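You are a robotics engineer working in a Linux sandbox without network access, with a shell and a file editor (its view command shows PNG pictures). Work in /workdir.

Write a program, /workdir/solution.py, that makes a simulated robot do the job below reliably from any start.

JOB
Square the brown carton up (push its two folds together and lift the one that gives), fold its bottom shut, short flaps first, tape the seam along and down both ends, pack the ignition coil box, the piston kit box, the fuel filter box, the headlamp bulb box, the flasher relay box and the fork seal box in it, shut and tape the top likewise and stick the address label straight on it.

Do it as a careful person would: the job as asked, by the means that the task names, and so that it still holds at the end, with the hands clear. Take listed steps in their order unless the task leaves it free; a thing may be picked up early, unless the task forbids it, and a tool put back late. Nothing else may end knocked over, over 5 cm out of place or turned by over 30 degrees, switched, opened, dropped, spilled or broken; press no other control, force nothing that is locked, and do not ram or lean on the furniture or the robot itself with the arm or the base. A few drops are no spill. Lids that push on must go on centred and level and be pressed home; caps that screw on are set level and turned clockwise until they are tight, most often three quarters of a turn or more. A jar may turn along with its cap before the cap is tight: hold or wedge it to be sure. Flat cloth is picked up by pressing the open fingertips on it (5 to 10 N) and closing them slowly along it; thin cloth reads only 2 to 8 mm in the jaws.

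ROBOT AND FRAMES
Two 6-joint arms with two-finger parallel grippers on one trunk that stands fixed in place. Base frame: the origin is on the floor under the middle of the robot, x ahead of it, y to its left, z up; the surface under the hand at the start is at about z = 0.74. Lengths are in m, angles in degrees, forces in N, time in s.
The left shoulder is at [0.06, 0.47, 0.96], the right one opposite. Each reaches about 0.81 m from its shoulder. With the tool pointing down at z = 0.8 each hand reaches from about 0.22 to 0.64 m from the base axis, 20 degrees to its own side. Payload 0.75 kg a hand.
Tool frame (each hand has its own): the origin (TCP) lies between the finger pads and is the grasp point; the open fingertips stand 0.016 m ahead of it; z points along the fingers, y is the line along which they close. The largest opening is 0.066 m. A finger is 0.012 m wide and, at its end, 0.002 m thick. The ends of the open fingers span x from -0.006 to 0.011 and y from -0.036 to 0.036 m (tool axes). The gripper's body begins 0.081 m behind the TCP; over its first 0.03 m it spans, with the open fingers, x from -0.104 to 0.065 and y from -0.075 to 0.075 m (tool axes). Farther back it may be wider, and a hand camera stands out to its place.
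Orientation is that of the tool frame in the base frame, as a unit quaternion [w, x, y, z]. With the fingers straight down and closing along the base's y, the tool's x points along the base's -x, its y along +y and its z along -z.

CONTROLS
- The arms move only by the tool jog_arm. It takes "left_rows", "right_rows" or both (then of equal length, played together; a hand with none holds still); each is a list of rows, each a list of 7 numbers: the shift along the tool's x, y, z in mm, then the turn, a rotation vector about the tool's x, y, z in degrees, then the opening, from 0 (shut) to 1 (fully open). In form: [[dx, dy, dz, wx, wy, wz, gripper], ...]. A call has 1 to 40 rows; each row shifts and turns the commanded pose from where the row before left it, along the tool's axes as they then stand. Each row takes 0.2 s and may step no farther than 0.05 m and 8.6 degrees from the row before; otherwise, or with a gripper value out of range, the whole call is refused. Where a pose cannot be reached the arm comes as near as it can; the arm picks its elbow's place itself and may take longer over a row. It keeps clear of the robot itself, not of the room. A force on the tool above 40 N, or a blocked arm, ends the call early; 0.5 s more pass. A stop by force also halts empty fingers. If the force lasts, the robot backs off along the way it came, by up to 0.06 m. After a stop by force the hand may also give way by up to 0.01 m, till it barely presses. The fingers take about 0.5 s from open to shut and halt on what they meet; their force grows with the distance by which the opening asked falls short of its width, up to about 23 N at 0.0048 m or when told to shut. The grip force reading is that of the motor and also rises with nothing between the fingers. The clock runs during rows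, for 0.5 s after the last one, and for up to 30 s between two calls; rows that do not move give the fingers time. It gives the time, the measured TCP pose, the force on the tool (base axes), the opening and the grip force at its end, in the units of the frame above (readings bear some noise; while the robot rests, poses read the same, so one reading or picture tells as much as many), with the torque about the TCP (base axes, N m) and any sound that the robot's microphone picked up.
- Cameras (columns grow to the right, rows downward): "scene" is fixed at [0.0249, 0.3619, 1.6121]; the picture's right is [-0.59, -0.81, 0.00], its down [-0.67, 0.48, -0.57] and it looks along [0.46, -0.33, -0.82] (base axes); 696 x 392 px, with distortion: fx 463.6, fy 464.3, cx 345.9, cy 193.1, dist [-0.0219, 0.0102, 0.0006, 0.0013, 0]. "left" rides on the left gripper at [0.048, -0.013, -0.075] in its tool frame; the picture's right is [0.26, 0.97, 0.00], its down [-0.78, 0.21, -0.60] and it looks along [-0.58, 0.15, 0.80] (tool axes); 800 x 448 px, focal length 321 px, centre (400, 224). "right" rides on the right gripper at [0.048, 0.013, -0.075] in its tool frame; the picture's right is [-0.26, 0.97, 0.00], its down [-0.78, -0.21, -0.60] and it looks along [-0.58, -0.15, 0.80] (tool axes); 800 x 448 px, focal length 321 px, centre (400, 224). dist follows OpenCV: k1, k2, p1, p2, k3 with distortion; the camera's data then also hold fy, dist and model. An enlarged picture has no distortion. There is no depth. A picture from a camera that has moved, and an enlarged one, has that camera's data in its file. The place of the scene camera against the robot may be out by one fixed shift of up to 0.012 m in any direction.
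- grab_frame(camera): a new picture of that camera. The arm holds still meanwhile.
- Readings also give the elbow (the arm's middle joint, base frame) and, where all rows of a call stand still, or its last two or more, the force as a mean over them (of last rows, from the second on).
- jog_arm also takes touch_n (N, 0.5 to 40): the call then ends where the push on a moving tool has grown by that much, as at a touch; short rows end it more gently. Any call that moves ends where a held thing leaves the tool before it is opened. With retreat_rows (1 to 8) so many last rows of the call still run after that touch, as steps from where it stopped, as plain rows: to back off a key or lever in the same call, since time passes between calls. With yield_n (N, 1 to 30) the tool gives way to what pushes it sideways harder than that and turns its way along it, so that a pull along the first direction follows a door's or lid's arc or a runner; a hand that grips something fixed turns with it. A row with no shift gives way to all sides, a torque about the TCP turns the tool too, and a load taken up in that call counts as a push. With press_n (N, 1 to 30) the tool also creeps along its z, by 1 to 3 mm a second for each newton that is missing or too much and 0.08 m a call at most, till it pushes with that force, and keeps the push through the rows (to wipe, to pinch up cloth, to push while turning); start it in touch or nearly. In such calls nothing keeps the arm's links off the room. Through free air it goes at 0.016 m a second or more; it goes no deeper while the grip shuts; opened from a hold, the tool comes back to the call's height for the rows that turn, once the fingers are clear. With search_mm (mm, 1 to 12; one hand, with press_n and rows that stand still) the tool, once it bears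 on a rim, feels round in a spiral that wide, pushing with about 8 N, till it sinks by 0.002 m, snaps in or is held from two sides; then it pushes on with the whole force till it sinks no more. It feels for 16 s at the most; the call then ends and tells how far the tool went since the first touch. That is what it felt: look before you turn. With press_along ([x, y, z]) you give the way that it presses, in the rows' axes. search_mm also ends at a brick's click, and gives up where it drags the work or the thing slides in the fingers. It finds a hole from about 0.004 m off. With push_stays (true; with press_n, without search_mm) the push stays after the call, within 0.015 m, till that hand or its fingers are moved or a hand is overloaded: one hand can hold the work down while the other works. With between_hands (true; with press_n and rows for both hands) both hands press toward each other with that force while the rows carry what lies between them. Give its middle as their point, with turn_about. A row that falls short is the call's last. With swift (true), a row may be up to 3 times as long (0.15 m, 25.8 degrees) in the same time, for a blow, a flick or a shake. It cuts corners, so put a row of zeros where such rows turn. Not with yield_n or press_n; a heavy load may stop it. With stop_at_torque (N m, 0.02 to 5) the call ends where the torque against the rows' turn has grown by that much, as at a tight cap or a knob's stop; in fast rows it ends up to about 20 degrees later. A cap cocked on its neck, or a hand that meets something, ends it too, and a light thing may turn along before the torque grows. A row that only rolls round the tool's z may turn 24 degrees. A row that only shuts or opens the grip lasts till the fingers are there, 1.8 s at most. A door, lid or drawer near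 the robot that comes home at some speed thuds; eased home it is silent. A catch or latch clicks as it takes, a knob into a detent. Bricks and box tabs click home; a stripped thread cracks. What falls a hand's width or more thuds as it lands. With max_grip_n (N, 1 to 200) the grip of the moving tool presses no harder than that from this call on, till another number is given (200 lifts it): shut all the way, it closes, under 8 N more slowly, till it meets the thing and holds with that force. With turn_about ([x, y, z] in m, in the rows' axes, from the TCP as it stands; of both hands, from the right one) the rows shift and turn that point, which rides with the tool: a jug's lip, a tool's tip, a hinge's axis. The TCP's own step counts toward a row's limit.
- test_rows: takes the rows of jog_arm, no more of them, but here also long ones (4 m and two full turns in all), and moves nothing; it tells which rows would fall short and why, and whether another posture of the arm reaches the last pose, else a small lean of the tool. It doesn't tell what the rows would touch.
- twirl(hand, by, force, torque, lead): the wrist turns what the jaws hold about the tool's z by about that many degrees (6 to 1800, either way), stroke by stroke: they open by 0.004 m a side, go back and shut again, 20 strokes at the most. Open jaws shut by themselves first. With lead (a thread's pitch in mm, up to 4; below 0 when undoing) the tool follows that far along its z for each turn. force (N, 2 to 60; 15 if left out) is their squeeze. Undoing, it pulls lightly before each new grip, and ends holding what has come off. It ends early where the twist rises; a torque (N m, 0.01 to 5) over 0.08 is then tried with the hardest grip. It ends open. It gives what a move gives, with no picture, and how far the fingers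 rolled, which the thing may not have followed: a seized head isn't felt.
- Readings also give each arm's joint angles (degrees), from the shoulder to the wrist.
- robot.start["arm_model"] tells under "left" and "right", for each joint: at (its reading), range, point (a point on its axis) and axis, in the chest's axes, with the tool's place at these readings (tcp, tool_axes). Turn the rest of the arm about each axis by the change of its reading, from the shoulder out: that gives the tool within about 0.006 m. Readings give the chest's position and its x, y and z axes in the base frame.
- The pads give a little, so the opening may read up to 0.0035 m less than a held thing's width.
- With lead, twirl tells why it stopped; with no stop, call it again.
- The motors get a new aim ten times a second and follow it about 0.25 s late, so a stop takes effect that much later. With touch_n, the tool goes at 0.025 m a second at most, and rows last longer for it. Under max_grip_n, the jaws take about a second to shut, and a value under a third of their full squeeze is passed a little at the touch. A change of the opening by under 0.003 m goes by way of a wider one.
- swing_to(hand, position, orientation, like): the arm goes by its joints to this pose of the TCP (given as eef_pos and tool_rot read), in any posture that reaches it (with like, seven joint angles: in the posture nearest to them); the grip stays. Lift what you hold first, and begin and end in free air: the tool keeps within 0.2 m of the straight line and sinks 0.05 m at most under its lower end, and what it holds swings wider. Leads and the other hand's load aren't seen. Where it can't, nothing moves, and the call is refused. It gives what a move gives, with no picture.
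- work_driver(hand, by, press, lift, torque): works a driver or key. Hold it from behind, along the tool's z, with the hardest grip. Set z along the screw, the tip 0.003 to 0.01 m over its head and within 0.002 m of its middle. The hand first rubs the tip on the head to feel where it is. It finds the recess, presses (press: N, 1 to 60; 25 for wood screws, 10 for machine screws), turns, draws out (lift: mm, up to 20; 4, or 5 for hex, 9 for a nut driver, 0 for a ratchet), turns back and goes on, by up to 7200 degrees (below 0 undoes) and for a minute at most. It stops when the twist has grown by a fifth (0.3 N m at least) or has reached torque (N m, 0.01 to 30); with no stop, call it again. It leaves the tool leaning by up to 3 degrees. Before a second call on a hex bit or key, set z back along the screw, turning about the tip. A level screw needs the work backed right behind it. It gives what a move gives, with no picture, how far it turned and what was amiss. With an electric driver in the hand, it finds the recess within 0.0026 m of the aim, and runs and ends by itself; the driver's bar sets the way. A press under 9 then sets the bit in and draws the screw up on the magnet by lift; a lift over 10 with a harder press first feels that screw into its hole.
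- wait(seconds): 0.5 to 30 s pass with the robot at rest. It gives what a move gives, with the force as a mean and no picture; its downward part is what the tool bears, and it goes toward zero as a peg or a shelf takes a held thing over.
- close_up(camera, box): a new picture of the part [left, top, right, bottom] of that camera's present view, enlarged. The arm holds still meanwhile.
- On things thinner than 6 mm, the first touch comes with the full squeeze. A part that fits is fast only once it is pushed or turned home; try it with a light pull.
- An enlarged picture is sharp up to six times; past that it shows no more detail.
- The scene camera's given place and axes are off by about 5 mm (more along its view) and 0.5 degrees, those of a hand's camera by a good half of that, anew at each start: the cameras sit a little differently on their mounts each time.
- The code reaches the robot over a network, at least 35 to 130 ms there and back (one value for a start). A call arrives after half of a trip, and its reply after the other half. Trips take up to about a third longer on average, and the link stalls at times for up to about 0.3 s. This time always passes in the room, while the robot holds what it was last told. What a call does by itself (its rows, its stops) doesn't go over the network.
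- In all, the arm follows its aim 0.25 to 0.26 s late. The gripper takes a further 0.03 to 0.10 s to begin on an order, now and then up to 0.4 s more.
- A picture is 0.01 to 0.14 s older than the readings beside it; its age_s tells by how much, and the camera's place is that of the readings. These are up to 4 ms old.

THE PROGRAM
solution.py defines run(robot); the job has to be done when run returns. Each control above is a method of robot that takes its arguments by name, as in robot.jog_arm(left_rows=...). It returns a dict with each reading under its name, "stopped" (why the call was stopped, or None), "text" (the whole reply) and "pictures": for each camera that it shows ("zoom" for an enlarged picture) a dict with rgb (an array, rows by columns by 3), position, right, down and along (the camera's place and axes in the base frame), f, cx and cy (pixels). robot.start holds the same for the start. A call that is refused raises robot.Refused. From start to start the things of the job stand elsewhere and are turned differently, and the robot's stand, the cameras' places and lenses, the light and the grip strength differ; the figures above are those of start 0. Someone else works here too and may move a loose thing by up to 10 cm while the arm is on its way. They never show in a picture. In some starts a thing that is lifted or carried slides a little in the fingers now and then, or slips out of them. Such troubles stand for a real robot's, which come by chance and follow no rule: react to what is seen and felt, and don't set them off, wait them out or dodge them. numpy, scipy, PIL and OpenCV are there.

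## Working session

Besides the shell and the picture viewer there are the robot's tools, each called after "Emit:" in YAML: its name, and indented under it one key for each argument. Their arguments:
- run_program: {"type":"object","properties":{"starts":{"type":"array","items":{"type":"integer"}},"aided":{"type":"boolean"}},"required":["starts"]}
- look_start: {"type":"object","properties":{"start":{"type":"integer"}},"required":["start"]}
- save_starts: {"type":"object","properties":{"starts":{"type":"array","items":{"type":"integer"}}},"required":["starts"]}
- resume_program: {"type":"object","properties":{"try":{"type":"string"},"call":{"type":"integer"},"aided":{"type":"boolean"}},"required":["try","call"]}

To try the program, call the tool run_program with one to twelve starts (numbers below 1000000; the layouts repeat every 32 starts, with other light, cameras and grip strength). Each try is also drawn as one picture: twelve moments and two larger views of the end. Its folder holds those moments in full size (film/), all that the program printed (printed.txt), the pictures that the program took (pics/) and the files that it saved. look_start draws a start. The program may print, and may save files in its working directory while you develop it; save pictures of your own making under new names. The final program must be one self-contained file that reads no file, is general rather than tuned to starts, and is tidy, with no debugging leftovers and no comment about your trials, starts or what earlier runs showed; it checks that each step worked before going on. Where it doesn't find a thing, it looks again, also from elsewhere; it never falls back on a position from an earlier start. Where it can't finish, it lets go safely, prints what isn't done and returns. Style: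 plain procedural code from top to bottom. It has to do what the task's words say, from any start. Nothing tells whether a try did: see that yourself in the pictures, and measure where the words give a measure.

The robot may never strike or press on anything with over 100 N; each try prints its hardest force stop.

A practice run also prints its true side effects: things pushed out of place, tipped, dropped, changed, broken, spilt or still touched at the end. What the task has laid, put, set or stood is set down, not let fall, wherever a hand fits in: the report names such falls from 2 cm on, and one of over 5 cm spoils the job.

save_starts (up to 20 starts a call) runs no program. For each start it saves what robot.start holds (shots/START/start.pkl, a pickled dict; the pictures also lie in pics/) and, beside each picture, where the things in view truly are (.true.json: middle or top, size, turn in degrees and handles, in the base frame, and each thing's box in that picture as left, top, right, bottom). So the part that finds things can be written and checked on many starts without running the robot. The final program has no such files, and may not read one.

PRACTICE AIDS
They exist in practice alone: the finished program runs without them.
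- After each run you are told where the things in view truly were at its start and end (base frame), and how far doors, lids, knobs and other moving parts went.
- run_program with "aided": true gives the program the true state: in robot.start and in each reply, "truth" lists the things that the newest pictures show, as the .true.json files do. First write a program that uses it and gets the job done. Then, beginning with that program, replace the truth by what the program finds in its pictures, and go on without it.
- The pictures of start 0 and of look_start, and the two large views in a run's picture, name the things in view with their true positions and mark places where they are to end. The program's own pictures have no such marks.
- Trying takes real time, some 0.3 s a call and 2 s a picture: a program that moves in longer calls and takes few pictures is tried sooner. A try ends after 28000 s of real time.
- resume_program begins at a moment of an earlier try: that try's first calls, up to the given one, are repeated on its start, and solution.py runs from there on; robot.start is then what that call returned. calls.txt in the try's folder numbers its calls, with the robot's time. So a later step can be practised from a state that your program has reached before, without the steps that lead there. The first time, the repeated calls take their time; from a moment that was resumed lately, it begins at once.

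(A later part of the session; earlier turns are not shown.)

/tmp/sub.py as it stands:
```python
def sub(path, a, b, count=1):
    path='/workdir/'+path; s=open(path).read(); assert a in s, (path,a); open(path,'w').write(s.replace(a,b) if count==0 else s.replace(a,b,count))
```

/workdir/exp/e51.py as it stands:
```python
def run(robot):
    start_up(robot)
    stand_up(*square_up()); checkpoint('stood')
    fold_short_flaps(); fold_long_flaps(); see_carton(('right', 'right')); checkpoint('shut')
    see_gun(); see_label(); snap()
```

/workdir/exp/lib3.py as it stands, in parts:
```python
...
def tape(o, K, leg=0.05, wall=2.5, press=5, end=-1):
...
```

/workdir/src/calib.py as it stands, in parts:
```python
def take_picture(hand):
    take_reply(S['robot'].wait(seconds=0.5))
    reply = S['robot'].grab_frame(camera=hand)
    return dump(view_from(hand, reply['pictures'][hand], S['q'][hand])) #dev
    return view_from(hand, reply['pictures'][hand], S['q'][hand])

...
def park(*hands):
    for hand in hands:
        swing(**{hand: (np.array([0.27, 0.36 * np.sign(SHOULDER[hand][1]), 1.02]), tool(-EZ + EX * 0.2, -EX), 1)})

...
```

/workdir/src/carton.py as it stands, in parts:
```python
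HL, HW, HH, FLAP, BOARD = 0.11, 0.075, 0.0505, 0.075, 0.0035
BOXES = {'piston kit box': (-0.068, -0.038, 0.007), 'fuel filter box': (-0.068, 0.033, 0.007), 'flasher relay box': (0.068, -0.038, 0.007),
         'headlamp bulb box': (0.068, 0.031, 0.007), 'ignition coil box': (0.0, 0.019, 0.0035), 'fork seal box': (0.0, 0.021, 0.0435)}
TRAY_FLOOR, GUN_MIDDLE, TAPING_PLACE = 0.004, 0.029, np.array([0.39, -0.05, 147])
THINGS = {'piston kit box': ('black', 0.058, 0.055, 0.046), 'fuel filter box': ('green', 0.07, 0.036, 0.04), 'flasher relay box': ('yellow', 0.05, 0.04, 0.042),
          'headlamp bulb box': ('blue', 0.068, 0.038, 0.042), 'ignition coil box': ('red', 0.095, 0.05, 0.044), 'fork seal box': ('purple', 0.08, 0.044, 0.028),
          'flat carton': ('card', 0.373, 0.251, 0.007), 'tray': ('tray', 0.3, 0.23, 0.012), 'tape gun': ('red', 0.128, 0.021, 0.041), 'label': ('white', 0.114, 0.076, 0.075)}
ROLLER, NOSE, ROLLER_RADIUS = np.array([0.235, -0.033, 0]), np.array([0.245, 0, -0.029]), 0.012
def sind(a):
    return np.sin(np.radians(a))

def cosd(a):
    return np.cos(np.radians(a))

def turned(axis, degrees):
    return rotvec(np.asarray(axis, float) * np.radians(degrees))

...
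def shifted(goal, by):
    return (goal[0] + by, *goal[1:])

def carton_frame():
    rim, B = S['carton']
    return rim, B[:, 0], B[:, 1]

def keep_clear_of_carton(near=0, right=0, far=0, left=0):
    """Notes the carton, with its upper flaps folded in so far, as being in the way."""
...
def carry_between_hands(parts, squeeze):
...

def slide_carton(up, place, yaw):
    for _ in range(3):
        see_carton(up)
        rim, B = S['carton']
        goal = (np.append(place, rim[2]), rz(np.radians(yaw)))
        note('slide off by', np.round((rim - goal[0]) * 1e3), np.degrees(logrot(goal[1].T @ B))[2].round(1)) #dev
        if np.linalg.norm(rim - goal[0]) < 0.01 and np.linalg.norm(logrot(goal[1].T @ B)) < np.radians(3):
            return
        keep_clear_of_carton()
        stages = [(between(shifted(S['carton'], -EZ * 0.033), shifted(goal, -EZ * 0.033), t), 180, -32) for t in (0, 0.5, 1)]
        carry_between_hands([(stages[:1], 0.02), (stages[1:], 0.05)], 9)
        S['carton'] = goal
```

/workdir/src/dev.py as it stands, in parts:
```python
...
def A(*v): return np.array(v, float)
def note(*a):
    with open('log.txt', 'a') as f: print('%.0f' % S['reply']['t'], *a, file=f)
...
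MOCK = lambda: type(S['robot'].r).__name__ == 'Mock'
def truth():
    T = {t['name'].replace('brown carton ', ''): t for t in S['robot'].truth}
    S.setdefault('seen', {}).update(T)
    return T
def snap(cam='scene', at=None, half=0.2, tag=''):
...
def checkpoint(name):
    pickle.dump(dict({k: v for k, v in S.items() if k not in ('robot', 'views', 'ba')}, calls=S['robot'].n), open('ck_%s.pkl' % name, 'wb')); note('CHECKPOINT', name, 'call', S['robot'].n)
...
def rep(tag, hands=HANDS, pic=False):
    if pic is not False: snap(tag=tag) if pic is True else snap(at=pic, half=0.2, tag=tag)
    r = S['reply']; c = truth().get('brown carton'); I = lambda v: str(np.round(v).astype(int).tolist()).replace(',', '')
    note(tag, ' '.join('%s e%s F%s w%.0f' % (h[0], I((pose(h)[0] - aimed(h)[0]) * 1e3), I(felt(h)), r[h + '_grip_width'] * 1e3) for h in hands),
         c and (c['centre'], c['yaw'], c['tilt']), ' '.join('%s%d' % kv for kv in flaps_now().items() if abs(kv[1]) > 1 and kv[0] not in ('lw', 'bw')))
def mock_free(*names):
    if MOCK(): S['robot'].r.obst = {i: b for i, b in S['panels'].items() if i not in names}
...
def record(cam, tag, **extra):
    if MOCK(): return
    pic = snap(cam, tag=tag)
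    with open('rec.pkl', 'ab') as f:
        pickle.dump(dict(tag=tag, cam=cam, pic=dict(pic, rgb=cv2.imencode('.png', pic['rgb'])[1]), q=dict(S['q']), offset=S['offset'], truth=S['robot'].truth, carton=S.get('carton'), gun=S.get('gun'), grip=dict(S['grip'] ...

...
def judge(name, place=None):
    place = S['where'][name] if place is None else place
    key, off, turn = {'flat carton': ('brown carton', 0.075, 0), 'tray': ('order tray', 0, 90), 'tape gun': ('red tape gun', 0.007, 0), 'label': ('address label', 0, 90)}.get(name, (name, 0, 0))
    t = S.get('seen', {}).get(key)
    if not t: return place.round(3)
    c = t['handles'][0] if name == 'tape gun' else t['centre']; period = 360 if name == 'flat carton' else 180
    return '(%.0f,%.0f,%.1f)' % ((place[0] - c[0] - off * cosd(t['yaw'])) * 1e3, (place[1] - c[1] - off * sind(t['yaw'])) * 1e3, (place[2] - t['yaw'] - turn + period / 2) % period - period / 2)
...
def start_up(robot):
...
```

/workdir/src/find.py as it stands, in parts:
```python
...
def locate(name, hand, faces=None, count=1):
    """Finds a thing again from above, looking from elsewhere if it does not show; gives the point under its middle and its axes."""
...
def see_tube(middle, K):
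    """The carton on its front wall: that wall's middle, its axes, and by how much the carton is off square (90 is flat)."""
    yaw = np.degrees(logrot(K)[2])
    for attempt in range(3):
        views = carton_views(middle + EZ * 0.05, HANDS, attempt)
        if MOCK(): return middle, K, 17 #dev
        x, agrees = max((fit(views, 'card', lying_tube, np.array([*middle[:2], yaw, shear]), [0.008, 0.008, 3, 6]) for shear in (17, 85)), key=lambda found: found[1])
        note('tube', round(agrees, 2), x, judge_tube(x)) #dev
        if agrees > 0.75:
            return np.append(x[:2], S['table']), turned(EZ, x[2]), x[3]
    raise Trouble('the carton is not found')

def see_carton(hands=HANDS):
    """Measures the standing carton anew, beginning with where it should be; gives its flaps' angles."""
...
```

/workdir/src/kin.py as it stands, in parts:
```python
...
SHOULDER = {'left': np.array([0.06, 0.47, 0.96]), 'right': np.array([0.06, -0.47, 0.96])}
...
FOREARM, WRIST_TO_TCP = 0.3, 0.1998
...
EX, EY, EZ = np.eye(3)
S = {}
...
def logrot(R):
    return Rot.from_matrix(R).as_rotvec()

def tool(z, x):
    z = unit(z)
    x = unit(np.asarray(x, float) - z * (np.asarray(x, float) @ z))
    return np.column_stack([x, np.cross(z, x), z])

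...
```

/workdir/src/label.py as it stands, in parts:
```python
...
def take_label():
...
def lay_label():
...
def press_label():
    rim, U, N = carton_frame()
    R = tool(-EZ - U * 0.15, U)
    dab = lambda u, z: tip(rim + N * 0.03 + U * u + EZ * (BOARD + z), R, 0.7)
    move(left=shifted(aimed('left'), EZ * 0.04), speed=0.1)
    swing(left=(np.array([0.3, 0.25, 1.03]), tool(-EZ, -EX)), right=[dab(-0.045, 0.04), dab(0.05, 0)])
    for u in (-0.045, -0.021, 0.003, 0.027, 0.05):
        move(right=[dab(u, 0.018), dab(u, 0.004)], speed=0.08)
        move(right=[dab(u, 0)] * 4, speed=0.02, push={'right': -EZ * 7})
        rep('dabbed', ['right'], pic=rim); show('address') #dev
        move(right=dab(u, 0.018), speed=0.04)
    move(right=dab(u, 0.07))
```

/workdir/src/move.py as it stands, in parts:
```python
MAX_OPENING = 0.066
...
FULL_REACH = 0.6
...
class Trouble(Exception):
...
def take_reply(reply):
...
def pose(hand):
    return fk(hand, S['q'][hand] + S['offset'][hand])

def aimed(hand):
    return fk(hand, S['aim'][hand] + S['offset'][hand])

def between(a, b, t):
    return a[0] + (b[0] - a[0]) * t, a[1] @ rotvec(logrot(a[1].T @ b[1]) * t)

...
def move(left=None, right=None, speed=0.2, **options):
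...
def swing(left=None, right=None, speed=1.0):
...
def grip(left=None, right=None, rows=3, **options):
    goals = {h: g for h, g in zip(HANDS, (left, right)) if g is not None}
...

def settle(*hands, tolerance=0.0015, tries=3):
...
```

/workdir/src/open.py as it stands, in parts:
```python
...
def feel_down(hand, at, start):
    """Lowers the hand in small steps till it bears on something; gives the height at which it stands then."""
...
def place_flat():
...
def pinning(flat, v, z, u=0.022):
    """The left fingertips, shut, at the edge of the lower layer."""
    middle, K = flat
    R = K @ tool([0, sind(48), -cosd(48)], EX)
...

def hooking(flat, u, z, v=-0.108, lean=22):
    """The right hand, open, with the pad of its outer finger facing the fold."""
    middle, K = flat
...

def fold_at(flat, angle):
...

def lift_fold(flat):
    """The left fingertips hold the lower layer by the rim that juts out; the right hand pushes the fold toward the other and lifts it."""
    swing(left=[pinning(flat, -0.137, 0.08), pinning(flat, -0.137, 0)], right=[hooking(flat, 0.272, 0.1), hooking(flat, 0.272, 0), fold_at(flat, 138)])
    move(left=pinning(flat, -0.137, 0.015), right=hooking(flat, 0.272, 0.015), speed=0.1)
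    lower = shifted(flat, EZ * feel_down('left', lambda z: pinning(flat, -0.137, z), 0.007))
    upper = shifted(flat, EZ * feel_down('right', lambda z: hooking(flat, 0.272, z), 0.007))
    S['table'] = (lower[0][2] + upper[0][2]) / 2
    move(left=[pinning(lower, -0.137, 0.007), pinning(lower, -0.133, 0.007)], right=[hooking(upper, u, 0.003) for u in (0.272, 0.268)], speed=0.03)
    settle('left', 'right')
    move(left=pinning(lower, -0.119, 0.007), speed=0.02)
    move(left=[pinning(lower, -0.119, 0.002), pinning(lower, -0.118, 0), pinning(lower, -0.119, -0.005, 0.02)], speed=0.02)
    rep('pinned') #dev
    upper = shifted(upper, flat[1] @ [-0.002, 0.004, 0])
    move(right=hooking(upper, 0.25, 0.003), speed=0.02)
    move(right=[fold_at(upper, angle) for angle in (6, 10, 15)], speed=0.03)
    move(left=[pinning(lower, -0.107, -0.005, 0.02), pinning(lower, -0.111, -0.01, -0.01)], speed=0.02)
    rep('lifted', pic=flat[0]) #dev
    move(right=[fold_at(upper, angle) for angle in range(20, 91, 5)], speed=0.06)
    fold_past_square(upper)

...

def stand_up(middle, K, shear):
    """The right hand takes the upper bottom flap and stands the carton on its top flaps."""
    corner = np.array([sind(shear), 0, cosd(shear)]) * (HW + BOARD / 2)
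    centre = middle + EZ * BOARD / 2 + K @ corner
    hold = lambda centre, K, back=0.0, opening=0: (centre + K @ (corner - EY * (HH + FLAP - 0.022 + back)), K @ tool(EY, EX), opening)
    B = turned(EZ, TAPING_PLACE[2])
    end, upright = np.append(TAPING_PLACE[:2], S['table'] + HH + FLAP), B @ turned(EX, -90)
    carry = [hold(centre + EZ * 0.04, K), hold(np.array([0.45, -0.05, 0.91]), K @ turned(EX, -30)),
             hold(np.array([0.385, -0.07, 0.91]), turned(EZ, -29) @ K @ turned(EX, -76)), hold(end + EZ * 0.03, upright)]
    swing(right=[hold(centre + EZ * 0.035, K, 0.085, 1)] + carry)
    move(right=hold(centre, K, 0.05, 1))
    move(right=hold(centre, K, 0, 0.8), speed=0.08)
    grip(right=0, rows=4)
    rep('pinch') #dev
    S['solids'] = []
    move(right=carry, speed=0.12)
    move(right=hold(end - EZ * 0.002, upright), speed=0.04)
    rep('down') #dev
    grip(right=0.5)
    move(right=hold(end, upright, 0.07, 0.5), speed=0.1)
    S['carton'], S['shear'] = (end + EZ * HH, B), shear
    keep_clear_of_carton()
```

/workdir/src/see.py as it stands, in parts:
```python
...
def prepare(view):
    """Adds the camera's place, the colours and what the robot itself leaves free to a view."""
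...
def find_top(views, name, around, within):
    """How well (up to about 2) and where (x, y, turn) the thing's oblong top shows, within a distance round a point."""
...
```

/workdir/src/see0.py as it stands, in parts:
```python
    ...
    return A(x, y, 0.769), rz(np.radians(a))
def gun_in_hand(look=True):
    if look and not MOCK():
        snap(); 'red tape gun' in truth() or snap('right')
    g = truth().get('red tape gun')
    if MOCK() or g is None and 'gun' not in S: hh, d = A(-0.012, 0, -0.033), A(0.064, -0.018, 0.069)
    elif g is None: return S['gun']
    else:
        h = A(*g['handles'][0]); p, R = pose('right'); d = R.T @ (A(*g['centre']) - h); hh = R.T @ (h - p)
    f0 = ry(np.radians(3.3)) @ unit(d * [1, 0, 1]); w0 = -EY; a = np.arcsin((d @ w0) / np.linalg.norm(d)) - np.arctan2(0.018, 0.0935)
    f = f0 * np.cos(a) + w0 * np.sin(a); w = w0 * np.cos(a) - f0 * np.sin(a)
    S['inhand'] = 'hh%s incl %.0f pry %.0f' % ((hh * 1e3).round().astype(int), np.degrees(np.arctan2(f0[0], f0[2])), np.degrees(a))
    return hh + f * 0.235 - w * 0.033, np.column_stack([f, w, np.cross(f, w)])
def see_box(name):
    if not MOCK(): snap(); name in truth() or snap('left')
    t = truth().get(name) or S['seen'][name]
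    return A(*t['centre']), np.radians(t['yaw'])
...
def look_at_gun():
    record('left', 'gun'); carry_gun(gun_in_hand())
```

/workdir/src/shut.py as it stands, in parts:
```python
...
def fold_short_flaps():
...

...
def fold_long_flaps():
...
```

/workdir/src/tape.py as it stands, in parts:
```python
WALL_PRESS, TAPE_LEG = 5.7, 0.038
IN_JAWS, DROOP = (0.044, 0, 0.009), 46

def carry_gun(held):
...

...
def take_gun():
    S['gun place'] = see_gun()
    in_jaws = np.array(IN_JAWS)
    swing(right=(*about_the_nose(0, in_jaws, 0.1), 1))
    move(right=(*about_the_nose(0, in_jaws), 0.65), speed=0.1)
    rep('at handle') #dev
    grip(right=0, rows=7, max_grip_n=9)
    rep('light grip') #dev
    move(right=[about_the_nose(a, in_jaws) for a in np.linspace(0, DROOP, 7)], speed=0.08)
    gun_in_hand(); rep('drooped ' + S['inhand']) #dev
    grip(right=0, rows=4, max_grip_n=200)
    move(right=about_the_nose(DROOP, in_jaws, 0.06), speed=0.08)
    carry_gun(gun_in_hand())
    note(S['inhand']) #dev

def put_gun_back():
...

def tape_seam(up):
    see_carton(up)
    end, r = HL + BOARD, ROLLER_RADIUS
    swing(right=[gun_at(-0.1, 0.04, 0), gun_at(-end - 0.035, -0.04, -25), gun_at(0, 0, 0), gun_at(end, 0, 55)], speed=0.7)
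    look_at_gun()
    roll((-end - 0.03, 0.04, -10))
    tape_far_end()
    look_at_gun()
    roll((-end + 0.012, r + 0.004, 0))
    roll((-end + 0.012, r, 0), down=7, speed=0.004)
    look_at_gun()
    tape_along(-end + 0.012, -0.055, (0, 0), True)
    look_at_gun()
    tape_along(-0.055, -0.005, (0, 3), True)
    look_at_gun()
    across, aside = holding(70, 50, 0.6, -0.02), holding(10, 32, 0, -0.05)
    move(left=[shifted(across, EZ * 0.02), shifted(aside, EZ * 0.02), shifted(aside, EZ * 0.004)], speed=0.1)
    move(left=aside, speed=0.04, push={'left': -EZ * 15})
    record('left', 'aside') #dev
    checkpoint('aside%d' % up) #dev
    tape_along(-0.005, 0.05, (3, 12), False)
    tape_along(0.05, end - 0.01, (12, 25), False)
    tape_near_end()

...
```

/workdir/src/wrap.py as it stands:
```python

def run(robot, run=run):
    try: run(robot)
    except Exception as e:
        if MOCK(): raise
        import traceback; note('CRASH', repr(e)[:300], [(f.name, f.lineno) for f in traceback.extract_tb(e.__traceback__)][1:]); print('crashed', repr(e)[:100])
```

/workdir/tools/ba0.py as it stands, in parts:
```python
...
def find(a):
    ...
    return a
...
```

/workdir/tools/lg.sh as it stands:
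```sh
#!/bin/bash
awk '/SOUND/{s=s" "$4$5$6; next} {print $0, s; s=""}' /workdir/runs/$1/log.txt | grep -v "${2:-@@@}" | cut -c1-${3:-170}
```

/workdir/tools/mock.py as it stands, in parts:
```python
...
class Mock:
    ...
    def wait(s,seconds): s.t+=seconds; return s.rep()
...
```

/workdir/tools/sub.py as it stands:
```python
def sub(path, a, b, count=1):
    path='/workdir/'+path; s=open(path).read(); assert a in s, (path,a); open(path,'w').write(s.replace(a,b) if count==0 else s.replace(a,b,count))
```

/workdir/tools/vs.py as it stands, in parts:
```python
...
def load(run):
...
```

View /workdir/view/a.png

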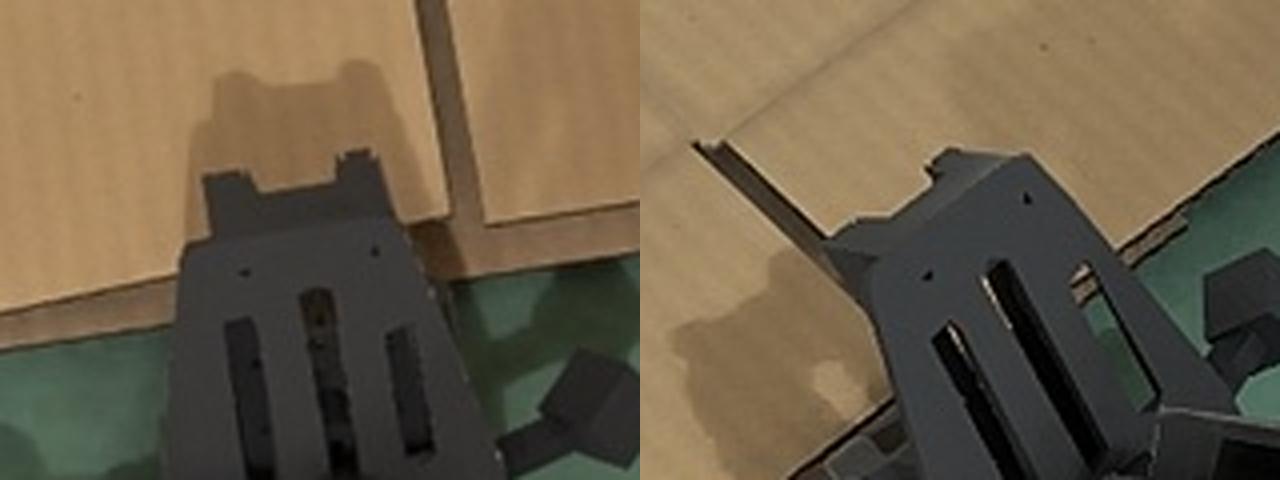

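```bash
cd /workdir && cat tools/lib.py; ls runs | tail -22 | tr '\n' ' '; python3 - <<'E'
import pickle
for r in ('068_start3','069_start3','070_start3','071_start3'):
    try: f=open('/workdir/runs/%s/rec.pkl'%r,'rb')
    except Exception as e: print(r,'none'); continue
    out=[]
    while True:
        try: d=pickle.load(f); out.append((d['tag'],d['cam']))
        except EOFError: break
    print(r,out)
E
tools/lg.sh 069_start3 @@@ 190 | head -60
```

```text
import sys, os
os.chdir('/workdir')
src = ''.join(open('src/%s.py' % n).read() for n in ('kin', 'geom', 'move', 'dev', 'carton', 'calib', 'see', 'find') if os.path.exists('src/%s.py' % n))
exec(compile(src, 'all', 'exec'))
sys.path.insert(0,'/workdir/tools')
from vs import *
RUNS=['075_start%d'%k for k in (0,1,2,3,4,5,8,16)]+['074_start17']
def use(run, ck='calibrated'):
    S.clear(); S.update(pickle.load(open('runs/%s/ck_%s.pkl'%(run,ck),'rb'))); V=load(run); S.setdefault('table',0.74)
    if 'gain' not in S: S['gain']={h:colour_gain([v for v in V if v['hand']==h and v['tag']=='survey']) for h in HANDS}
    for v in V: v.setdefault('other',(np.zeros((0,3)),np.zeros(0))); prepare(v)
    return V
def overlay(v, faces, kind=None):
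    im=v['rgb'].copy()
    if kind: e=evidence(v,kind); im=(im*0.6+np.where(e[...,None]>0,[100,0,100],np.where(e[...,None]<0,[0,0,0],[0,60,100]))).astype(np.uint8)
    for c in np.round(project(v,faces)[0]*16).astype(np.int32): cv2.polylines(im,[c],True,(255,255,0),1,cv2.LINE_AA,4)
    return im
def T_of(V):
    T={}
    for v in V: T.update({t['name']:t for t in v['truth']})
    return T
073_start4 073_start5 073_start6 073_start7 073_start8 073_start9 074_start17 075_start0 075_start1 075_start16 075_start2 075_start3 075_start4 075_start5 075_start8 076_start17 076_start3 076_start4 077_start12 077_start17 077_start3 077_start4 068_start3 [('gun', 'left'), ('gun', 'left'), ('gun', 'left'), ('gun', 'left'), ('gun', 'left'), ('aside', 'left'), ('wall', 'left'), ('wall', 'left'), ('wall', 'left'), ('wall', 'left')]
069_start3 [('gun', 'left'), ('gun', 'left'), ('gun', 'left'), ('gun', 'left'), ('gun', 'left'), ('aside', 'left'), ('wall', 'left')]
070_start3 none
071_start3 [('before', 'right'), ('pinched', 'right'), ('lifted', 'right'), ('over', 'right'), ('down', 'right'), ('down', 'right'), ('down', 'right'), ('left', 'right')]
646   [-144   40] -10 [] true [-144    1   40] rigid [-145    0   39] felt [ 0.5  0.7 -0.5] hh[-14  -2 -37] incl 48 pry -1 ([0.424, 0.013], -34.0) 
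648   [-146  -30] -25 [0] true [-143    2  -35] rigid [-142    3  -33] felt [0.5 1.1 0. ] hh[-13  -1 -37] incl 48 pry -0 ([0.424, 0.013], -34.0) 
650   [-130  -29] -25 [0] true [-127   -2  -34] rigid [-128    0  -34] felt [0.7 2.3 0.5] hh[-12  -2 -37] incl 48 pry -1 ([0.424, 0.013], -34.0) 
651   [-126  -28] -25 [0] true [-124   -6  -41] rigid [-109   -4  -29] felt [4.5 2.6 1.6] hh[-11   2 -37] incl 47 pry 5 ([0.424, 0.013], -34.0)  rip
652   [-126  -38] -22 [0] true [-124   -3  -40] rigid [-125    0  -39] felt [6.6 1.6 1.3] hh[-12   3 -36] incl 47 pry 5 ([0.424, 0.013], -34.0) 
654   [-126    0] -22 [0] true [-122   -2   -1] rigid [-123   -1    0] felt [6.4 0.9 0.3] hh[-12   3 -37] incl 48 pry 5 ([0.424, 0.013], -34.0)  rip
655   [-126    0] -22 [0] true [-117    0    5] rigid [-121   -1    4] felt [-0.4 -0.5 -1.1] hh[-12   1 -36] incl 48 pry 4 ([0.424, 0.013], -34.0)  rip
660   [-102   20] 0 [0] true [-90   2  15] rigid [-100   -1   15] felt [0.5 4.3 3. ] hh[-12   1 -36] incl 48 pry 2 ([0.424, 0.013], -34.0) 
661   [-102   16] 0 [] true [-103   -2   11] rigid [-103    1   11] felt [0.5 2.7 3.3] hh[-12   1 -37] incl 48 pry 2 ([0.424, 0.013], -34.0) 
662   [-102   12] 0 [] true [-103    0   11] rigid [-104   -1   10] felt [ 0.6  2.4 -4.7] hh[-12   1 -37] incl 49 pry 2 ([0.424, 0.013], -34.0) 
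665   [-55  12] 0 [0] true [-54   3  11] rigid [-54   3  11] felt [ 0.8  0.2 -5.6] hh[-12   1 -37] incl 49 pry 2 ([0.424, 0.013], -34.0)  rip
668   [-5 12] 3 [0] true [-1  2 11] rigid [-3  2 10] felt [ 1.2 -1.  -6.5] hh[-12   1 -38] incl 48 pry 2 ([0.424, 0.013], -34.0)  rip,rip
672 CHECKPOINT aside1 call 403 
676   [50 12] 12 [0] true [54  5 10] rigid [54  2 10] felt [ 0.8  0.5 -5. ] hh[-13   1 -37] incl 49 pry 2 ([0.424, 0.013], -34.0)  rip,rip,rip
680   [104  12] 25 [0] true [107   5  10] rigid [108   1   9] felt [ 0.5  1.6 -5.4] hh[-13   1 -38] incl 50 pry 2 ([0.424, 0.013], -34.0)  rip,rip
681   [104  19] 25 [] true [108   4  13] rigid [105   2  13] felt [-0.   1.7  2. ] hh[-12   0 -39] incl 49 pry 1 ([0.424, 0.013], -34.0) 
684   [130  17] 50 [] true [137   4  14] rigid [128   0  20] felt [-0.5  1.2 -0.3] hh[-12  -2 -39] incl 49 pry -1 ([0.424, 0.013], -34.0) 
686   [130  -6] 60 [0] true [141   3 -12] rigid [131   0  -3] felt [-0.7  0.9 -0.1] hh[-12  -3 -39] incl 49 pry -2 ([0.424, 0.013], -34.0) 
688   [126  -7] 60 [0] true [129  11 -22] rigid [109   0  -1] felt [-3.9  1.1  0. ] hh[-12  -4 -39] incl 51 pry -6 ([0.424, 0.013], -34.0) 
690   [126 -14] 53 [0] true [131  25 -18] rigid [123  -1 -13] felt [-6.6  3.5  0.8] hh[-13  -4 -38] incl 55 pry -8 ([0.424, 0.013], -34.0)  rip
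691   [126 -38] 53 [0] true [135  44 -38] rigid [119  -2 -32] felt [-6.2  2.8 -0.2] hh[-16  -2 -36] incl 61 pry -8 ([0.424, 0.013], -34.0) 
693   [126 -38] 46 [0] true [136  43 -39] rigid [120  -2 -35] felt [-5.1  3.4 -0. ] hh[-16  -2 -36] incl 61 pry -9 ([0.424, 0.013], -34.0)  snap
694   [140 -38] 46 [0] true [142  45 -30] rigid [139   0 -35] felt [-0.6  1.7 -0.2] hh[-15  -1 -37] incl 60 pry -4 ([0.424, 0.013], -34.0) 
700 SLOW route right 54 0.2 
719 stopped stopped in row 8 (right hand): the force on the tool changed by as much as was asked; the commanded pose now lies on the row's line, as far along as t 
724 gun back l e[1 -1 7] F[1 -2 -2] w0 r e[-1 1 0] F[0 -1 0] w43 ([0.424, 0.013, 0.792], -34.0, 90) ft90 lt90 bt90 rt90 fb90 rw87 
724    red tape gun {'centre': [0.423, -0.335, 0.769], 'yaw': -2.0, 'tilt': 0, 'foot_top_z': [0.74, 0.798], 'handles': [[0.329, -0.348, 0.769]]} 
724 CHECKPOINT taped call 436 
```

```bash
cd /workdir && cat tools/mock.py | head -120; cat tools/mk.sh tools/vs.py
```

```text
"""Kinematics-only stand-in for the robot: catches crashes and unreachable poses in experiment scripts."""
import sys, os, runpy, json, pickle, io, contextlib
sys.path.insert(0,'/workdir/src')
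from kin import *
exec(open('/workdir/src/geom.py').read())
S['load']={h:np.zeros((0,4)) for h in HANDS}
class Mock:
    class Refused(Exception): pass
    def __init__(s, start=0):
        s.start=pickle.load(open(f'/workdir/shots/{start}/start.pkl','rb'))
        s.truth=json.load(open(f'/workdir/shots/{start}/pics/000_scene.true.json'))['things']+[dict(name='red tape gun',centre=[0.425,-0.278,0.769],yaw=3.0,tilt=0,handles=[[0.333,-0.301,0.769]])]
        s.start['truth']=s.truth; s.t=0; s.n=0; s.g={h:1 for h in HANDS}
        s.T={h:(np.array(s.start[h+'_eef_pos']),quat_mat(s.start[h+'_tool_rot'])) for h in HANDS}; s.q={h:read_joints(h,s.start) for h in HANDS}
    def rep(s):
        r=dict(stopped=None,text='',t=s.t,truth=s.truth,pictures={})
        for h in HANDS:
            q=ik(h,*s.T[h],s.q[h]); s.q[h]=s.q[h] if q is None else q
            r[h+'_eef_pos']=list(s.T[h][0]); r[h+'_tool_rot']=Rot.from_matrix(s.T[h][1]).as_quat()[[3,0,1,2]].tolist()
            r[h+'_joint angles']=np.insert(np.degrees(s.q[h]*JOINT_SIGN[h])+[0,0,90,0,0,0],2,0).tolist()
            r[h+'_force']=[0,0,0]; r[h+'_wrist_torque']=[0,0,0]; r[h+'_grip_width']=max(0.02,s.g[h]*0.066); r[h+'_grasp_force']=0
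        return r
    def jog_arm(s,left_rows=None,right_rows=None,**k):
        s.n+=1; worst={}
        for i in range(len(left_rows or right_rows)):
          for h,rows in zip(HANDS,(left_rows,right_rows)):
            if rows:
                r=rows[i]
                assert np.linalg.norm(r[:3])<=50 and np.linalg.norm(r[3:6])<=8.6 and 0<=r[6]<=1 and len(rows)<=40
                p,R=s.T[h]; s.T[h]=(p+R@np.array(r[:3])/1000,R@rotvec(np.radians(r[3:6]))); s.g[h]=r[6]
                q=ik(h,*s.T[h],s.q[h]); 
                if q is None: worst[h+' reach']=-1; continue
                worst[h+' jump']=min(worst.get(h+' jump',99),35-np.degrees(np.abs(q-s.q[h]).max())); s.q[h]=q
          B={h:spheres(h,s.q[h],s.g[h]*0.066) for h in HANDS}
          v={'hands':1e3*(np.linalg.norm(B['left'][0][:,None]-B['right'][0][None],axis=2)-B['left'][1][:,None]-B['right'][1][None]).min()-8,
             'elbow':1e3*(chain('right',s.q['right'])[2][2][1]+0.53)}
          for h in HANDS:
              c,r=B[h]; body=np.ones(len(r),bool); body[[0,1,4,5]]=False
              v[h+' table']=1e3*(c[body,2]-r[body]-0.742).min(); v[h+' body']=1e3*(np.hypot(np.maximum(c[:,0]-0.2,0),np.maximum(c[:,2]-0.81,0))-r-0.008).min(); v[h+' stretch']=1e3*(0.596-np.linalg.norm(chain(h,s.q[h])[2][3]-SHOULDER[h])); v[h+' limit']=margin(s.q[h])-1; v[h+' q5']=abs(np.degrees(s.q[h][4]))-8
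          for name,(c0,R0,half) in getattr(s,'obst',{}).items():
              for h in HANDS:
                  c,r=B[h]; body=np.ones(len(r),bool); body[[0,1,4,5]]=False
                  v[h+' '+name]=1e3*(np.linalg.norm(np.maximum(np.abs((c[body]-c0)@R0)-half,0),axis=1)-r[body]).min()
          for k_,x in v.items(): worst[k_]=min(worst.get(k_,1e9),x)
        bad={k_:round(float(x)) for k_,x in worst.items() if x<0}
        if bad:
            import traceback
            fr=[f for f in traceback.extract_stack() if 'solution' in f.filename and f.name not in ('send','play','move','swing','grip','settle','call','roll','press_long_flap')]
            print('WARN call',s.n,bad,'|',fr[-1].name,fr[-1].line[:70],file=sys.stderr)
        s.t+=0.6+0.2*len(left_rows or right_rows); return s.rep()
    def swing_to(s,hand,position,orientation,like=None):
        s.T[hand]=(np.array(position),quat_mat(orientation))
        if like: s.q[hand]=read_joints(hand,{hand+'_joint angles':like})
        return s.rep()
    def wait(s,seconds): s.t+=seconds; return s.rep()
    def grab_frame(s,camera): return dict(pictures={camera:pickle.load(open('/workdir/shots/0/start.pkl','rb'))['pictures'][camera]},truth=s.truth)
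    def close_up(s,camera,box): return dict(pictures={'zoom':s.grab_frame(camera)['pictures'][camera]},truth=s.truth)
if __name__=='__main__':
    os.makedirs('/tmp/mock',exist_ok=True); os.chdir('/tmp/mock')
    m=Mock(int(sys.argv[1]) if len(sys.argv)>1 else 0); buf=io.StringIO()
    try:
        with contextlib.redirect_stdout(buf): runpy.run_path('/workdir/solution.py')['run'](m)
        print('mock ok, t=%.0f'%m.t)
    except Exception:
        import traceback; e=sys.exc_info(); print('Error',repr(e[1])[:200],[(f.name,f.line[:70]) for f in traceback.extract_tb(e[2]) if 'solution' in f.filename and f.name not in ('send','play','move','swing','grip','settle','route','run')][-2:])
#!/bin/bash
cd /workdir; cat src/kin.py src/geom.py src/move.py src/dev.py src/carton.py src/calib.py src/see.py src/find.py $(ls src/open.py src/shut.py src/tape.py src/pack.py src/label.py 2>/dev/null) "$@" src/wrap.py > solution.py; python3 -c "import ast;ast.parse(open('solution.py').read())"
import pickle, sys, cv2, numpy as np
def load(run):
    out=[]
    with open('/workdir/runs/%s/views.pkl'%run,'rb') as f:
        while True:
            try: v=pickle.load(f)
            except EOFError: break
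            v['rgb']=cv2.imdecode(v['rgb'],1); out.append(v)
    return out
def sheet(ims, cols, scale, path='/workdir/view/a.png'):
    ims=[cv2.resize(i,None,fx=scale,fy=scale,interpolation=cv2.INTER_AREA) for i in ims]; ims+= [ims[0]*0]*(-len(ims)%cols)
    cv2.imwrite(path,np.vstack([np.hstack(ims[i:i+cols]) for i in range(0,len(ims),cols)])[:,:,::-1])
def tagged(v,i=''):
    im=v['rgb'].copy(); cv2.putText(im,'%s %s %s'%(i,v['hand'][0],v['tag']),(5,30),0,1,(255,255,0),2); return im
if __name__=='__main__':
    V=load(sys.argv[1]); idx=eval(sys.argv[2]) if len(sys.argv)>2 else range(len(V))
    sheet([tagged(V[i],i) for i in idx], int(sys.argv[3]) if len(sys.argv)>3 else 6, float(sys.argv[4]) if len(sys.argv)>4 else 0.35)
```

```bash
cd /workdir && python3 - <<'E'
s=open('src/open.py').read()
a=s.index('def lift_fold(flat):'); b=s.index('def stand_up(')
new='''def pin_lower_layer(flat):
    """The lower layer juts out a little: the left fingertips nudge the upper layer's edge and go down along it."""
    height = 0.0055
    for edge in (-0.12, -0.117, -0.114, -0.111):
        move(left=[pinning(flat, edge - 0.017, height + 0.004), pinning(flat, edge - 0.017, height), pinning(flat, edge - 0.013, height)], speed=0.03)
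        settle('left', tolerance=0.0007)
        where = lambda: ((pose('left')[0] - pinning(flat, 0, 0, 0)[0]) @ flat[1] * 1e3).round(1) #dev
        w0 = where() #dev
        move(left=pinning(flat, edge, height), speed=0.02)
        w1 = where() #dev
        move(left=[pinning(flat, edge, 0.002), pinning(flat, edge + 0.001, 0), pinning(flat, edge, -0.005, 0.02)], speed=0.02)
        level = (pose('left')[0] - pinning(flat, edge, 0)[0])[2]
        rep('pinned %s %s %s' % (w0, w1, where()), ['left']) #dev
        if 0.0015 < level < 0.0052 or MOCK(): #dev
            return edge #dev
        if 0.0015 < level < 0.0052:
            return edge
        move(left=pinning(flat, edge, level + 0.005), speed=0.03)
        height += 0.0012 * np.sign(0.0035 - level)
    move(left=pinning(flat, -0.14, 0.06), speed=0.1)

def lift_fold(flat):
    """With the lower layer held down, the right hand pushes one fold toward the other and lifts it; gives where the carton then lies."""
    swing(left=[pinning(flat, -0.137, 0.08), pinning(flat, -0.137, 0)], right=[hooking(flat, 0.272, 0.1), hooking(flat, 0.272, 0), fold_at(flat, 138)])
    move(left=pinning(flat, -0.137, 0.015), right=hooking(flat, 0.272, 0.015), speed=0.1)
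    lower = shifted(flat, EZ * feel_down('left', lambda z: pinning(flat, -0.137, z), 0.007))
    upper = shifted(flat, EZ * feel_down('right', lambda z: hooking(flat, 0.272, z), 0.007))
    S['table'] = min(lower[0][2], upper[0][2])
    move(right=hooking(upper, 0.272, 0.003), speed=0.03)
    edge = pin_lower_layer(lower)
    if edge is None:
        move(right=hooking(upper, 0.272, 0.08), speed=0.1)
        return None
    lower, upper = (shifted(layer, flat[1][:, 1] * (edge + 0.124)) for layer in (lower, upper))
    move(right=hooking(upper, 0.268, 0.003), speed=0.03)
    settle('right')
    upper = shifted(upper, flat[1][:, 0] * -0.002)
    move(right=hooking(upper, 0.25, 0.003), speed=0.02)
    move(right=[fold_at(upper, angle) for angle in (6, 10, 15)], speed=0.03)
    move(left=[pinning(lower, -0.111, -0.005, 0.02), pinning(lower, -0.115, -0.01, -0.01)], speed=0.02)
    rep('lifted', pic=flat[0]) #dev
    return upper

def hold_again(flat, angle):
    outside = shifted(fold_at(flat, angle), flat[1] @ [0.05, 0, 0.003])
    swing(left=[pinning(flat, -0.155, 0.05), pinning(flat, -0.115, 0, 0)], right=[shifted(outside, EZ * 0.06), fold_at(flat, 138)])
    move(left=[pinning(flat, -0.14, 0.012, 0), pinning(flat, -0.112, 0.008, 0), pinning(flat, -0.115, -0.011, 0)], right=outside, speed=0.05)

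def fold_past_square(flat, angle):
    """Card springs back, so the walls go well past upright and stay there for a while."""
    move(right=[fold_at(flat, a) for a in np.linspace(angle, 90, 16)], speed=0.06)
    move(left=pinning(flat, -0.115, -0.011, 0), speed=0.03)
    move(right=[fold_at(flat, a) for a in np.linspace(90, 139, 10)], speed=0.08)
    take_reply(S['robot'].wait(seconds=6))
    rep('sheared', pic=True) #dev
    move(right=[fold_at(flat, a) for a in np.linspace(139, 88, 7)], speed=0.1)
    move(right=[shifted(fold_at(flat, 88), flat[1] @ by) for by in ([0.06, 0, 0.003], [0.1, 0, 0.02])], speed=0.1)
    move(left=[pinning(flat, *at) for at in ((-0.118, 0.009, 0), (-0.155, 0.05, 0), (-0.165, 0.17, -0.2))], speed=0.1)

def square_up():
    shear = 90
    for _ in range(6):
        if shear > 70:
            S['solids'] = []
            flat, angle = lift_fold(place_flat()), 15
            if flat is None:
                continue
        else:
            flat, angle = (middle, K), 90 - shear
            hold_again(flat, angle)
        fold_past_square(flat, angle)
        S['solids'] = [(flat[0] + flat[1] @ [0.02, 0, HW], flat[1], np.array([0.14, HH + FLAP, HW + BOARD]))]
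        middle, K, shear = see_tube(*flat)
        if shear < 8:
            return middle, K, shear
        S['where']['flat carton'][:2] = (middle + K[:, 0] * HW)[:2]
    raise Trouble('the flat carton does not open')

'''
open('src/open.py','w').write(s[:a]+new+s[b:])
exec(open('tools/sub.py').read())
sub('src/find.py',"if MOCK(): return middle, K, 17 #dev","if MOCK(): S['tubes'] = S.get('tubes', 0) + 1; return middle, K, 2 if S['tubes'] > 1 else 20 #dev")
sub('src/find.py',"for shear in (17, 85))","for shear in (5, 45, 85))")

# tape
sub('src/tape.py',"IN_JAWS, DROOP = (0.044, 0, 0.009), 46\n","IN_JAWS, DROOP, HANGING = np.array([0.044, 0, 0.009]), 46, np.array([-0.024, -0.022, 49.5])\n\ndef gun_in_jaws(x):\n    \"\"\"The roller's place and the gun's axes in the tool frame, from the handle's place and slant between the jaws.\"\"\"\n    forward = np.array([sind(x[2]), 0, cosd(x[2])])\n    G = np.column_stack([forward, -EY, np.cross(forward, -EY)])\n    return np.array([x[0], 0, x[1]]) + G @ ROLLER, G\n\ndef look_at_gun():\n    record('left', 'gun'); record('right', 'gun'); gun_in_hand(); note(S['inhand']) #dev\n")
sub('src/tape.py',"    in_jaws = np.array(IN_JAWS)\n","    in_jaws = IN_JAWS\n")
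sub('src/tape.py',"    carry_gun(gun_in_hand())\n    note(S['inhand']) #dev\n","    carry_gun(gun_in_jaws(HANGING))\n    look_at_gun()\n")
sub('src/tape.py',"def tape_seam(up):\n    see_carton(up)\n","def tape_seam():\n")
sub('src/tape.py',"    checkpoint('aside%d' % up) #dev\n","")
s=open('src/see0.py').read(); a=s.index('def gun_in_hand'); b=s.index('def see_box')
open('src/dev.py','a').write(s[a:b].replace("hh, d = A(-0.012, 0, -0.033), A(0.064, -0.018, 0.069)","hh, d = A(-0.024, 0, -0.022), A(0.068, -0.018, 0.065)").replace("elif g is None: return S['gun']","elif g is None: S['inhand'] = 'unseen'; return S['gun']"))
open('src/tape.py','a').write('''
def shut_and_tape():
    fold_short_flaps()
    fold_long_flaps()
    see_carton(('right', 'right'))
    checkpoint('shut%d' % (S['carton'][0][2] < 0.88)) #dev
    take_gun()
    tape_seam()
    put_gun_back()
    move(left=shifted(aimed('left'), EZ * 0.05), speed=0.1)
    flaps = see_carton()
    checkpoint('taped%d' % (S['carton'][0][2] < 0.88)) #dev
    if min(flaps[1], flaps[3]) < 80:
        raise Trouble('the tape does not hold the flaps shut')
''')

# carton
s=open('src/carton.py').read(); a=s.index('def slide_carton')
open('src/carton.py','w').write(s[:a]+'''def slide_carton(place):
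    for _ in range(4):
        see_carton()
        rim, B = S['carton']
        goal = (np.append(place[:2], rim[2]), turned(EZ, place[2]))
        if np.linalg.norm(rim - goal[0]) < 0.012 and np.linalg.norm(logrot(goal[1].T @ B)) < np.radians(4):
            return
        stages = [(between(shifted(S['carton'], -EZ * 0.033), shifted(goal, -EZ * 0.033), t), 180, -32) for t in (0, 0.5, 1)]
        carry_between_hands([(stages[:1], 0.02), (stages[1:], 0.05)], 9)
        S['carton'] = goal
        keep_clear_of_carton()
    raise Trouble('the carton does not slide to its place')
''')

open('src/pack.py','w').write('''
def packing_place():
    x, y, yaw = S['where']['tray']
    edge = y - (THINGS['tray'][1] * abs(sind(yaw)) + THINGS['tray'][2] * abs(cosd(yaw))) / 2
    return np.array([0.385, min(0.015, edge - 0.14), 138])

def turn_over():
    (rim, B), place = S['carton'], packing_place()
    start, end = (rim - EZ * 0.07, B), (np.append(place[:2], S['table'] + BOARD + 0.069), turned(EZ, place[2]))
    aloft = (np.array([0.385, -0.02, 0.93]), turned(EZ, 160))
    carry_between_hands([([(start, 0, 32)], 0.02), ([(shifted(start, EZ * 0.04), 0, 25), (aloft, 0, 0)], 0.08), ([(aloft, roll, 0) for roll in range(30, 181, 30)], 0.1),
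                         ([(shifted(end, EZ * 0.06), 180, -25), (shifted(end, EZ * 0.015), 180, -32)], 0.08), ([(end, 180, -32)], 0.03)], 7)
    S['carton'], S['shear'] = (np.append(place[:2], S['table'] + BOARD + 2 * HH), end[1]), 0
    keep_clear_of_carton()
    slide_carton(place)

def holding_box(name, middle, axes, opening=0, back=0.0):
    """The left hand, leaning along the box, with its fingertips on both sides of the box's top."""
    height, n = THINGS[name][3] - TRAY_FLOOR, BOXES[name][1]
    R = axes @ tool([-sind(25), 0, -cosd(25)], EX)
    return middle + axes @ [abs(n) - 0.025, 0, height / 2 + 0.002] - R[:, 2] * back, R, opening

def ease(hand, goals):
    """How well the arm reaches all the goals: in metres short of its full stretch."""
    return FULL_REACH - max(np.linalg.norm(goal[0] - goal[1][:, 2] * WRIST_TO_TCP - SHOULDER[hand]) for goal in goals)

def take_box(name):
    _, length, width, top = THINGS[name]
    for _ in range(5):
        foot, axes = locate(name, 'left')
        middle = foot + EZ * (top + TRAY_FLOOR) / 2
        ways = [[holding_box(name, middle, a, 1, 0.09), holding_box(name, middle, a, min(1, (width + 0.02) / MAX_OPENING)), holding_box(name, middle + EZ * 0.07, a)]
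                for a in (axes, axes @ turned(EZ, 180))]
        toward_carton = -carton_frame()[2] * np.sign(BOXES[name][1]) - EX * 0.9
        hover, around, lifted = max(ways, key=lambda way: min(ease('left', way), 0.025) - 0.01 * way[0][1][:, 2] @ toward_carton)
        swing(left=[hover, around, lifted])
        S['tag'] = 'hover' #dev
        view = prepare(take_picture('left'))
        match, place = (2, S['where'][name]) if MOCK() else find_top([view], name, foot, 0.13) #dev
        note('hover', round(match, 2), judge(name, place)) #dev
        if np.linalg.norm(place[:2] - foot[:2]) > 0.006:
            continue
        move(left=around, speed=0.08)
        grip(left=0, rows=4)
        w0 = S['reply']['left_grip_width'] #dev
        move(left=lifted, speed=0.12)
        S['tag'] = 'lifted'; take_picture('left'); note('lifted', name, w0, S['reply']['left_grip_width'], width) #dev
        if abs(S['reply']['left_grip_width'] - width) < 0.006 or MOCK():
            return
        move(left=shifted(around[:2], EZ * 0.003), speed=0.08)
        grip(left=1, rows=4)
        move(left=hover, speed=0.1)
    raise Trouble('the %s cannot be picked up' % name)

def pack(name):
    (_, length, width, top), (u, n, floor) = THINGS[name], BOXES[name]
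    height, side, tilt = top - TRAY_FLOOR, np.sign(n), 20 * np.sign(u)
    rim, B = S['carton']
    take_box(name)
    p, R, _ = holding_box(name, np.zeros(3), np.eye(3))
    S['load']['left'] = np.array([(*(EX * a - p) @ R, 0.03) for a in (0.02 - length / 2, length / 2 - 0.02)])

    def inside(u, n, z, tilt):
        return holding_box(name, np.append(rim[:2], S['table'] + z) + B @ [u, n, 0], B @ turned(EY, -tilt) @ turned(EZ, -side * 90))

    low = floor + height / 2 * cosd(tilt) + width / 2 * abs(sind(tilt))
    u -= np.sign(u) * (height / 2 * abs(sind(tilt)) + width / 2 * (1 - cosd(tilt)))
    way_in = [inside(0.04, 0, 0.225, -20), inside(0.02, n * 0.5, 0.165, -10), inside(u * 0.4, n, 0.12, tilt * 0.5), inside(u, n, max(low + 0.015, 0.075), tilt), inside(u, n, low + 0.002, tilt)]
    swing(left=way_in, speed=0.8)
    S['tag'] = 'over'; take_picture('left'); note('over', name, S['reply']['left_grip_width']) #dev
    mock_free('body') #dev
    move(left=way_in[1:-1], speed=0.1)
    rep('in', ['left']) #dev
    move(left=way_in[-1], speed=0.04)
    rep('down', ['left']) #dev
    loose = min(1, (width + 0.007) / MAX_OPENING)
    grip(left=loose, rows=4)
    S['load']['left'] = np.zeros((0, 4))
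    move(left=[(*w[:2], loose) for w in way_in[-2::-1]], speed=0.12)
    S['tag'] = 'packed'; take_picture('left'); rep('out', ['left'], pic=rim) #dev
    t = truth().get(name); t and note('   ', name, ((A(*t['centre']) - rim) @ B * 1e3).round(), t['yaw'], t['tilt']) #dev
    mock_free() #dev

def pack_all():
    for name in BOXES:
        see_carton(('right', 'right'))
        pack(name)
    checkpoint('packed') #dev
    slide_carton(TAPING_PLACE)
''')
sub('src/label.py',"""    move(left=shifted(aimed('left'), EZ * 0.04), speed=0.1)
    swing(left=(np.array([0.3, 0.25, 1.03]), tool(-EZ, -EX)), right=""","    swing(right=")
open('src/label.py','a').write('''
def stick_label():
    park('left')
    take_label()
    lay_label()
    press_label()
    see_carton()
''')
open('exp/e52.py','w').write('''def run(robot):
    start_up(robot)
    stand_up(*square_up()); checkpoint('stood')
    shut_and_tape()
    turn_over(); checkpoint('turned')
    pack_all()
    shut_and_tape()
    stick_label(); snap()
''')
E
tools/mk.sh exp/e52.py; tools/m.sh 3 4 2>&1 | grep -v 'q5\|test line\|body.: 0' | cut -c1-250| tail -50
```

```text
WARN call 60 {'left table': 0} | fold_past_square move(left=pinning(flat, -0.115, -0.011, 0), speed=0.03)
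WARN call 61 {'left table': 0} | fold_past_square move(right=[fold_at(flat, a) for a in np.linspace(90, 139, 10)], speed
WARN call 67 {'left body': -1} | hold_again swing(left=[pinning(flat, -0.155, 0.05), pinning(flat, -0.115, 0, 0)],
WARN call 68 {'left body': -1} | hold_again swing(left=[pinning(flat, -0.155, 0.05), pinning(flat, -0.115, 0, 0)],
WARN call 69 {'left table': -1, 'left body': -3} | hold_again move(left=[pinning(flat, -0.14, 0.012, 0), pinning(flat, -0.112, 0.008
WARN call 90 {'right right': -3} | fold_short_flap move(**{hand: pad(-20), other: around}, speed=0.08)
WARN call 91 {'right right': -3} | fold_short_flap move(**{other: [holding] * 4})
WARN call 212 {'left left': -5} | pack move(left=way_in[-1], speed=0.04)
WARN call 213 {'left left': -5} | pack grip(left=loose, rows=4)
WARN call 224 {'left left': 0, 'left right': -7} | pack move(left=way_in[-1], speed=0.04)
WARN call 225 {'left left': 0, 'left right': -7} | pack grip(left=loose, rows=4)
WARN call 239 {'left right': 0} | pack move(left=[(*w[:2], loose) for w in way_in[-2::-1]], speed=0.12)
WARN call 249 {'left right': -8} | pack move(left=way_in[-1], speed=0.04)
WARN call 297 {'left body': -5, 'right right': -3} | fold_short_flap move(**{hand: [pad(angle - 12, shift), pad(angle, shift)], other: hold
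WARN call 366 {'left jump': -2} | tape_seam move(left=[shifted(across, EZ * 0.02), shifted(aside, EZ * 0.02), shif
mock ok, t=1143
WARN call 60 {'left table': -1} | fold_past_square move(left=pinning(flat, -0.115, -0.011, 0), speed=0.03)
WARN call 61 {'left table': -1} | fold_past_square move(right=[fold_at(flat, a) for a in np.linspace(90, 139, 10)], speed
WARN call 67 {'left body': -1} | hold_again swing(left=[pinning(flat, -0.155, 0.05), pinning(flat, -0.115, 0, 0)],
WARN call 68 {'left body': -1} | hold_again swing(left=[pinning(flat, -0.155, 0.05), pinning(flat, -0.115, 0, 0)],
WARN call 69 {'left table': -1, 'left body': -3} | hold_again move(left=[pinning(flat, -0.14, 0.012, 0), pinning(flat, -0.112, 0.008
WARN call 90 {'right right': -3} | fold_short_flap move(**{hand: pad(-20), other: around}, speed=0.08)
WARN call 91 {'right right': -3} | fold_short_flap move(**{other: [holding] * 4})
WARN call 212 {'left left': -5} | pack move(left=way_in[-1], speed=0.04)
WARN call 213 {'left left': -5} | pack grip(left=loose, rows=4)
WARN call 224 {'left left': 0, 'left right': -7} | pack move(left=way_in[-1], speed=0.04)
WARN call 225 {'left left': 0, 'left right': -7} | pack grip(left=loose, rows=4)
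WARN call 238 {'left right': 0} | pack move(left=[(*w[:2], loose) for w in way_in[-2::-1]], speed=0.12)
WARN call 248 {'left right': -8} | pack move(left=way_in[-1], speed=0.04)
WARN call 296 {'left body': -5, 'right right': -3} | fold_short_flap move(**{hand: [pad(angle - 12, shift), pad(angle, shift)], other: hold
WARN call 365 {'left jump': -2} | tape_seam move(left=[shifted(across, EZ * 0.02), shifted(aside, EZ * 0.02), shif
mock ok, t=1136
```

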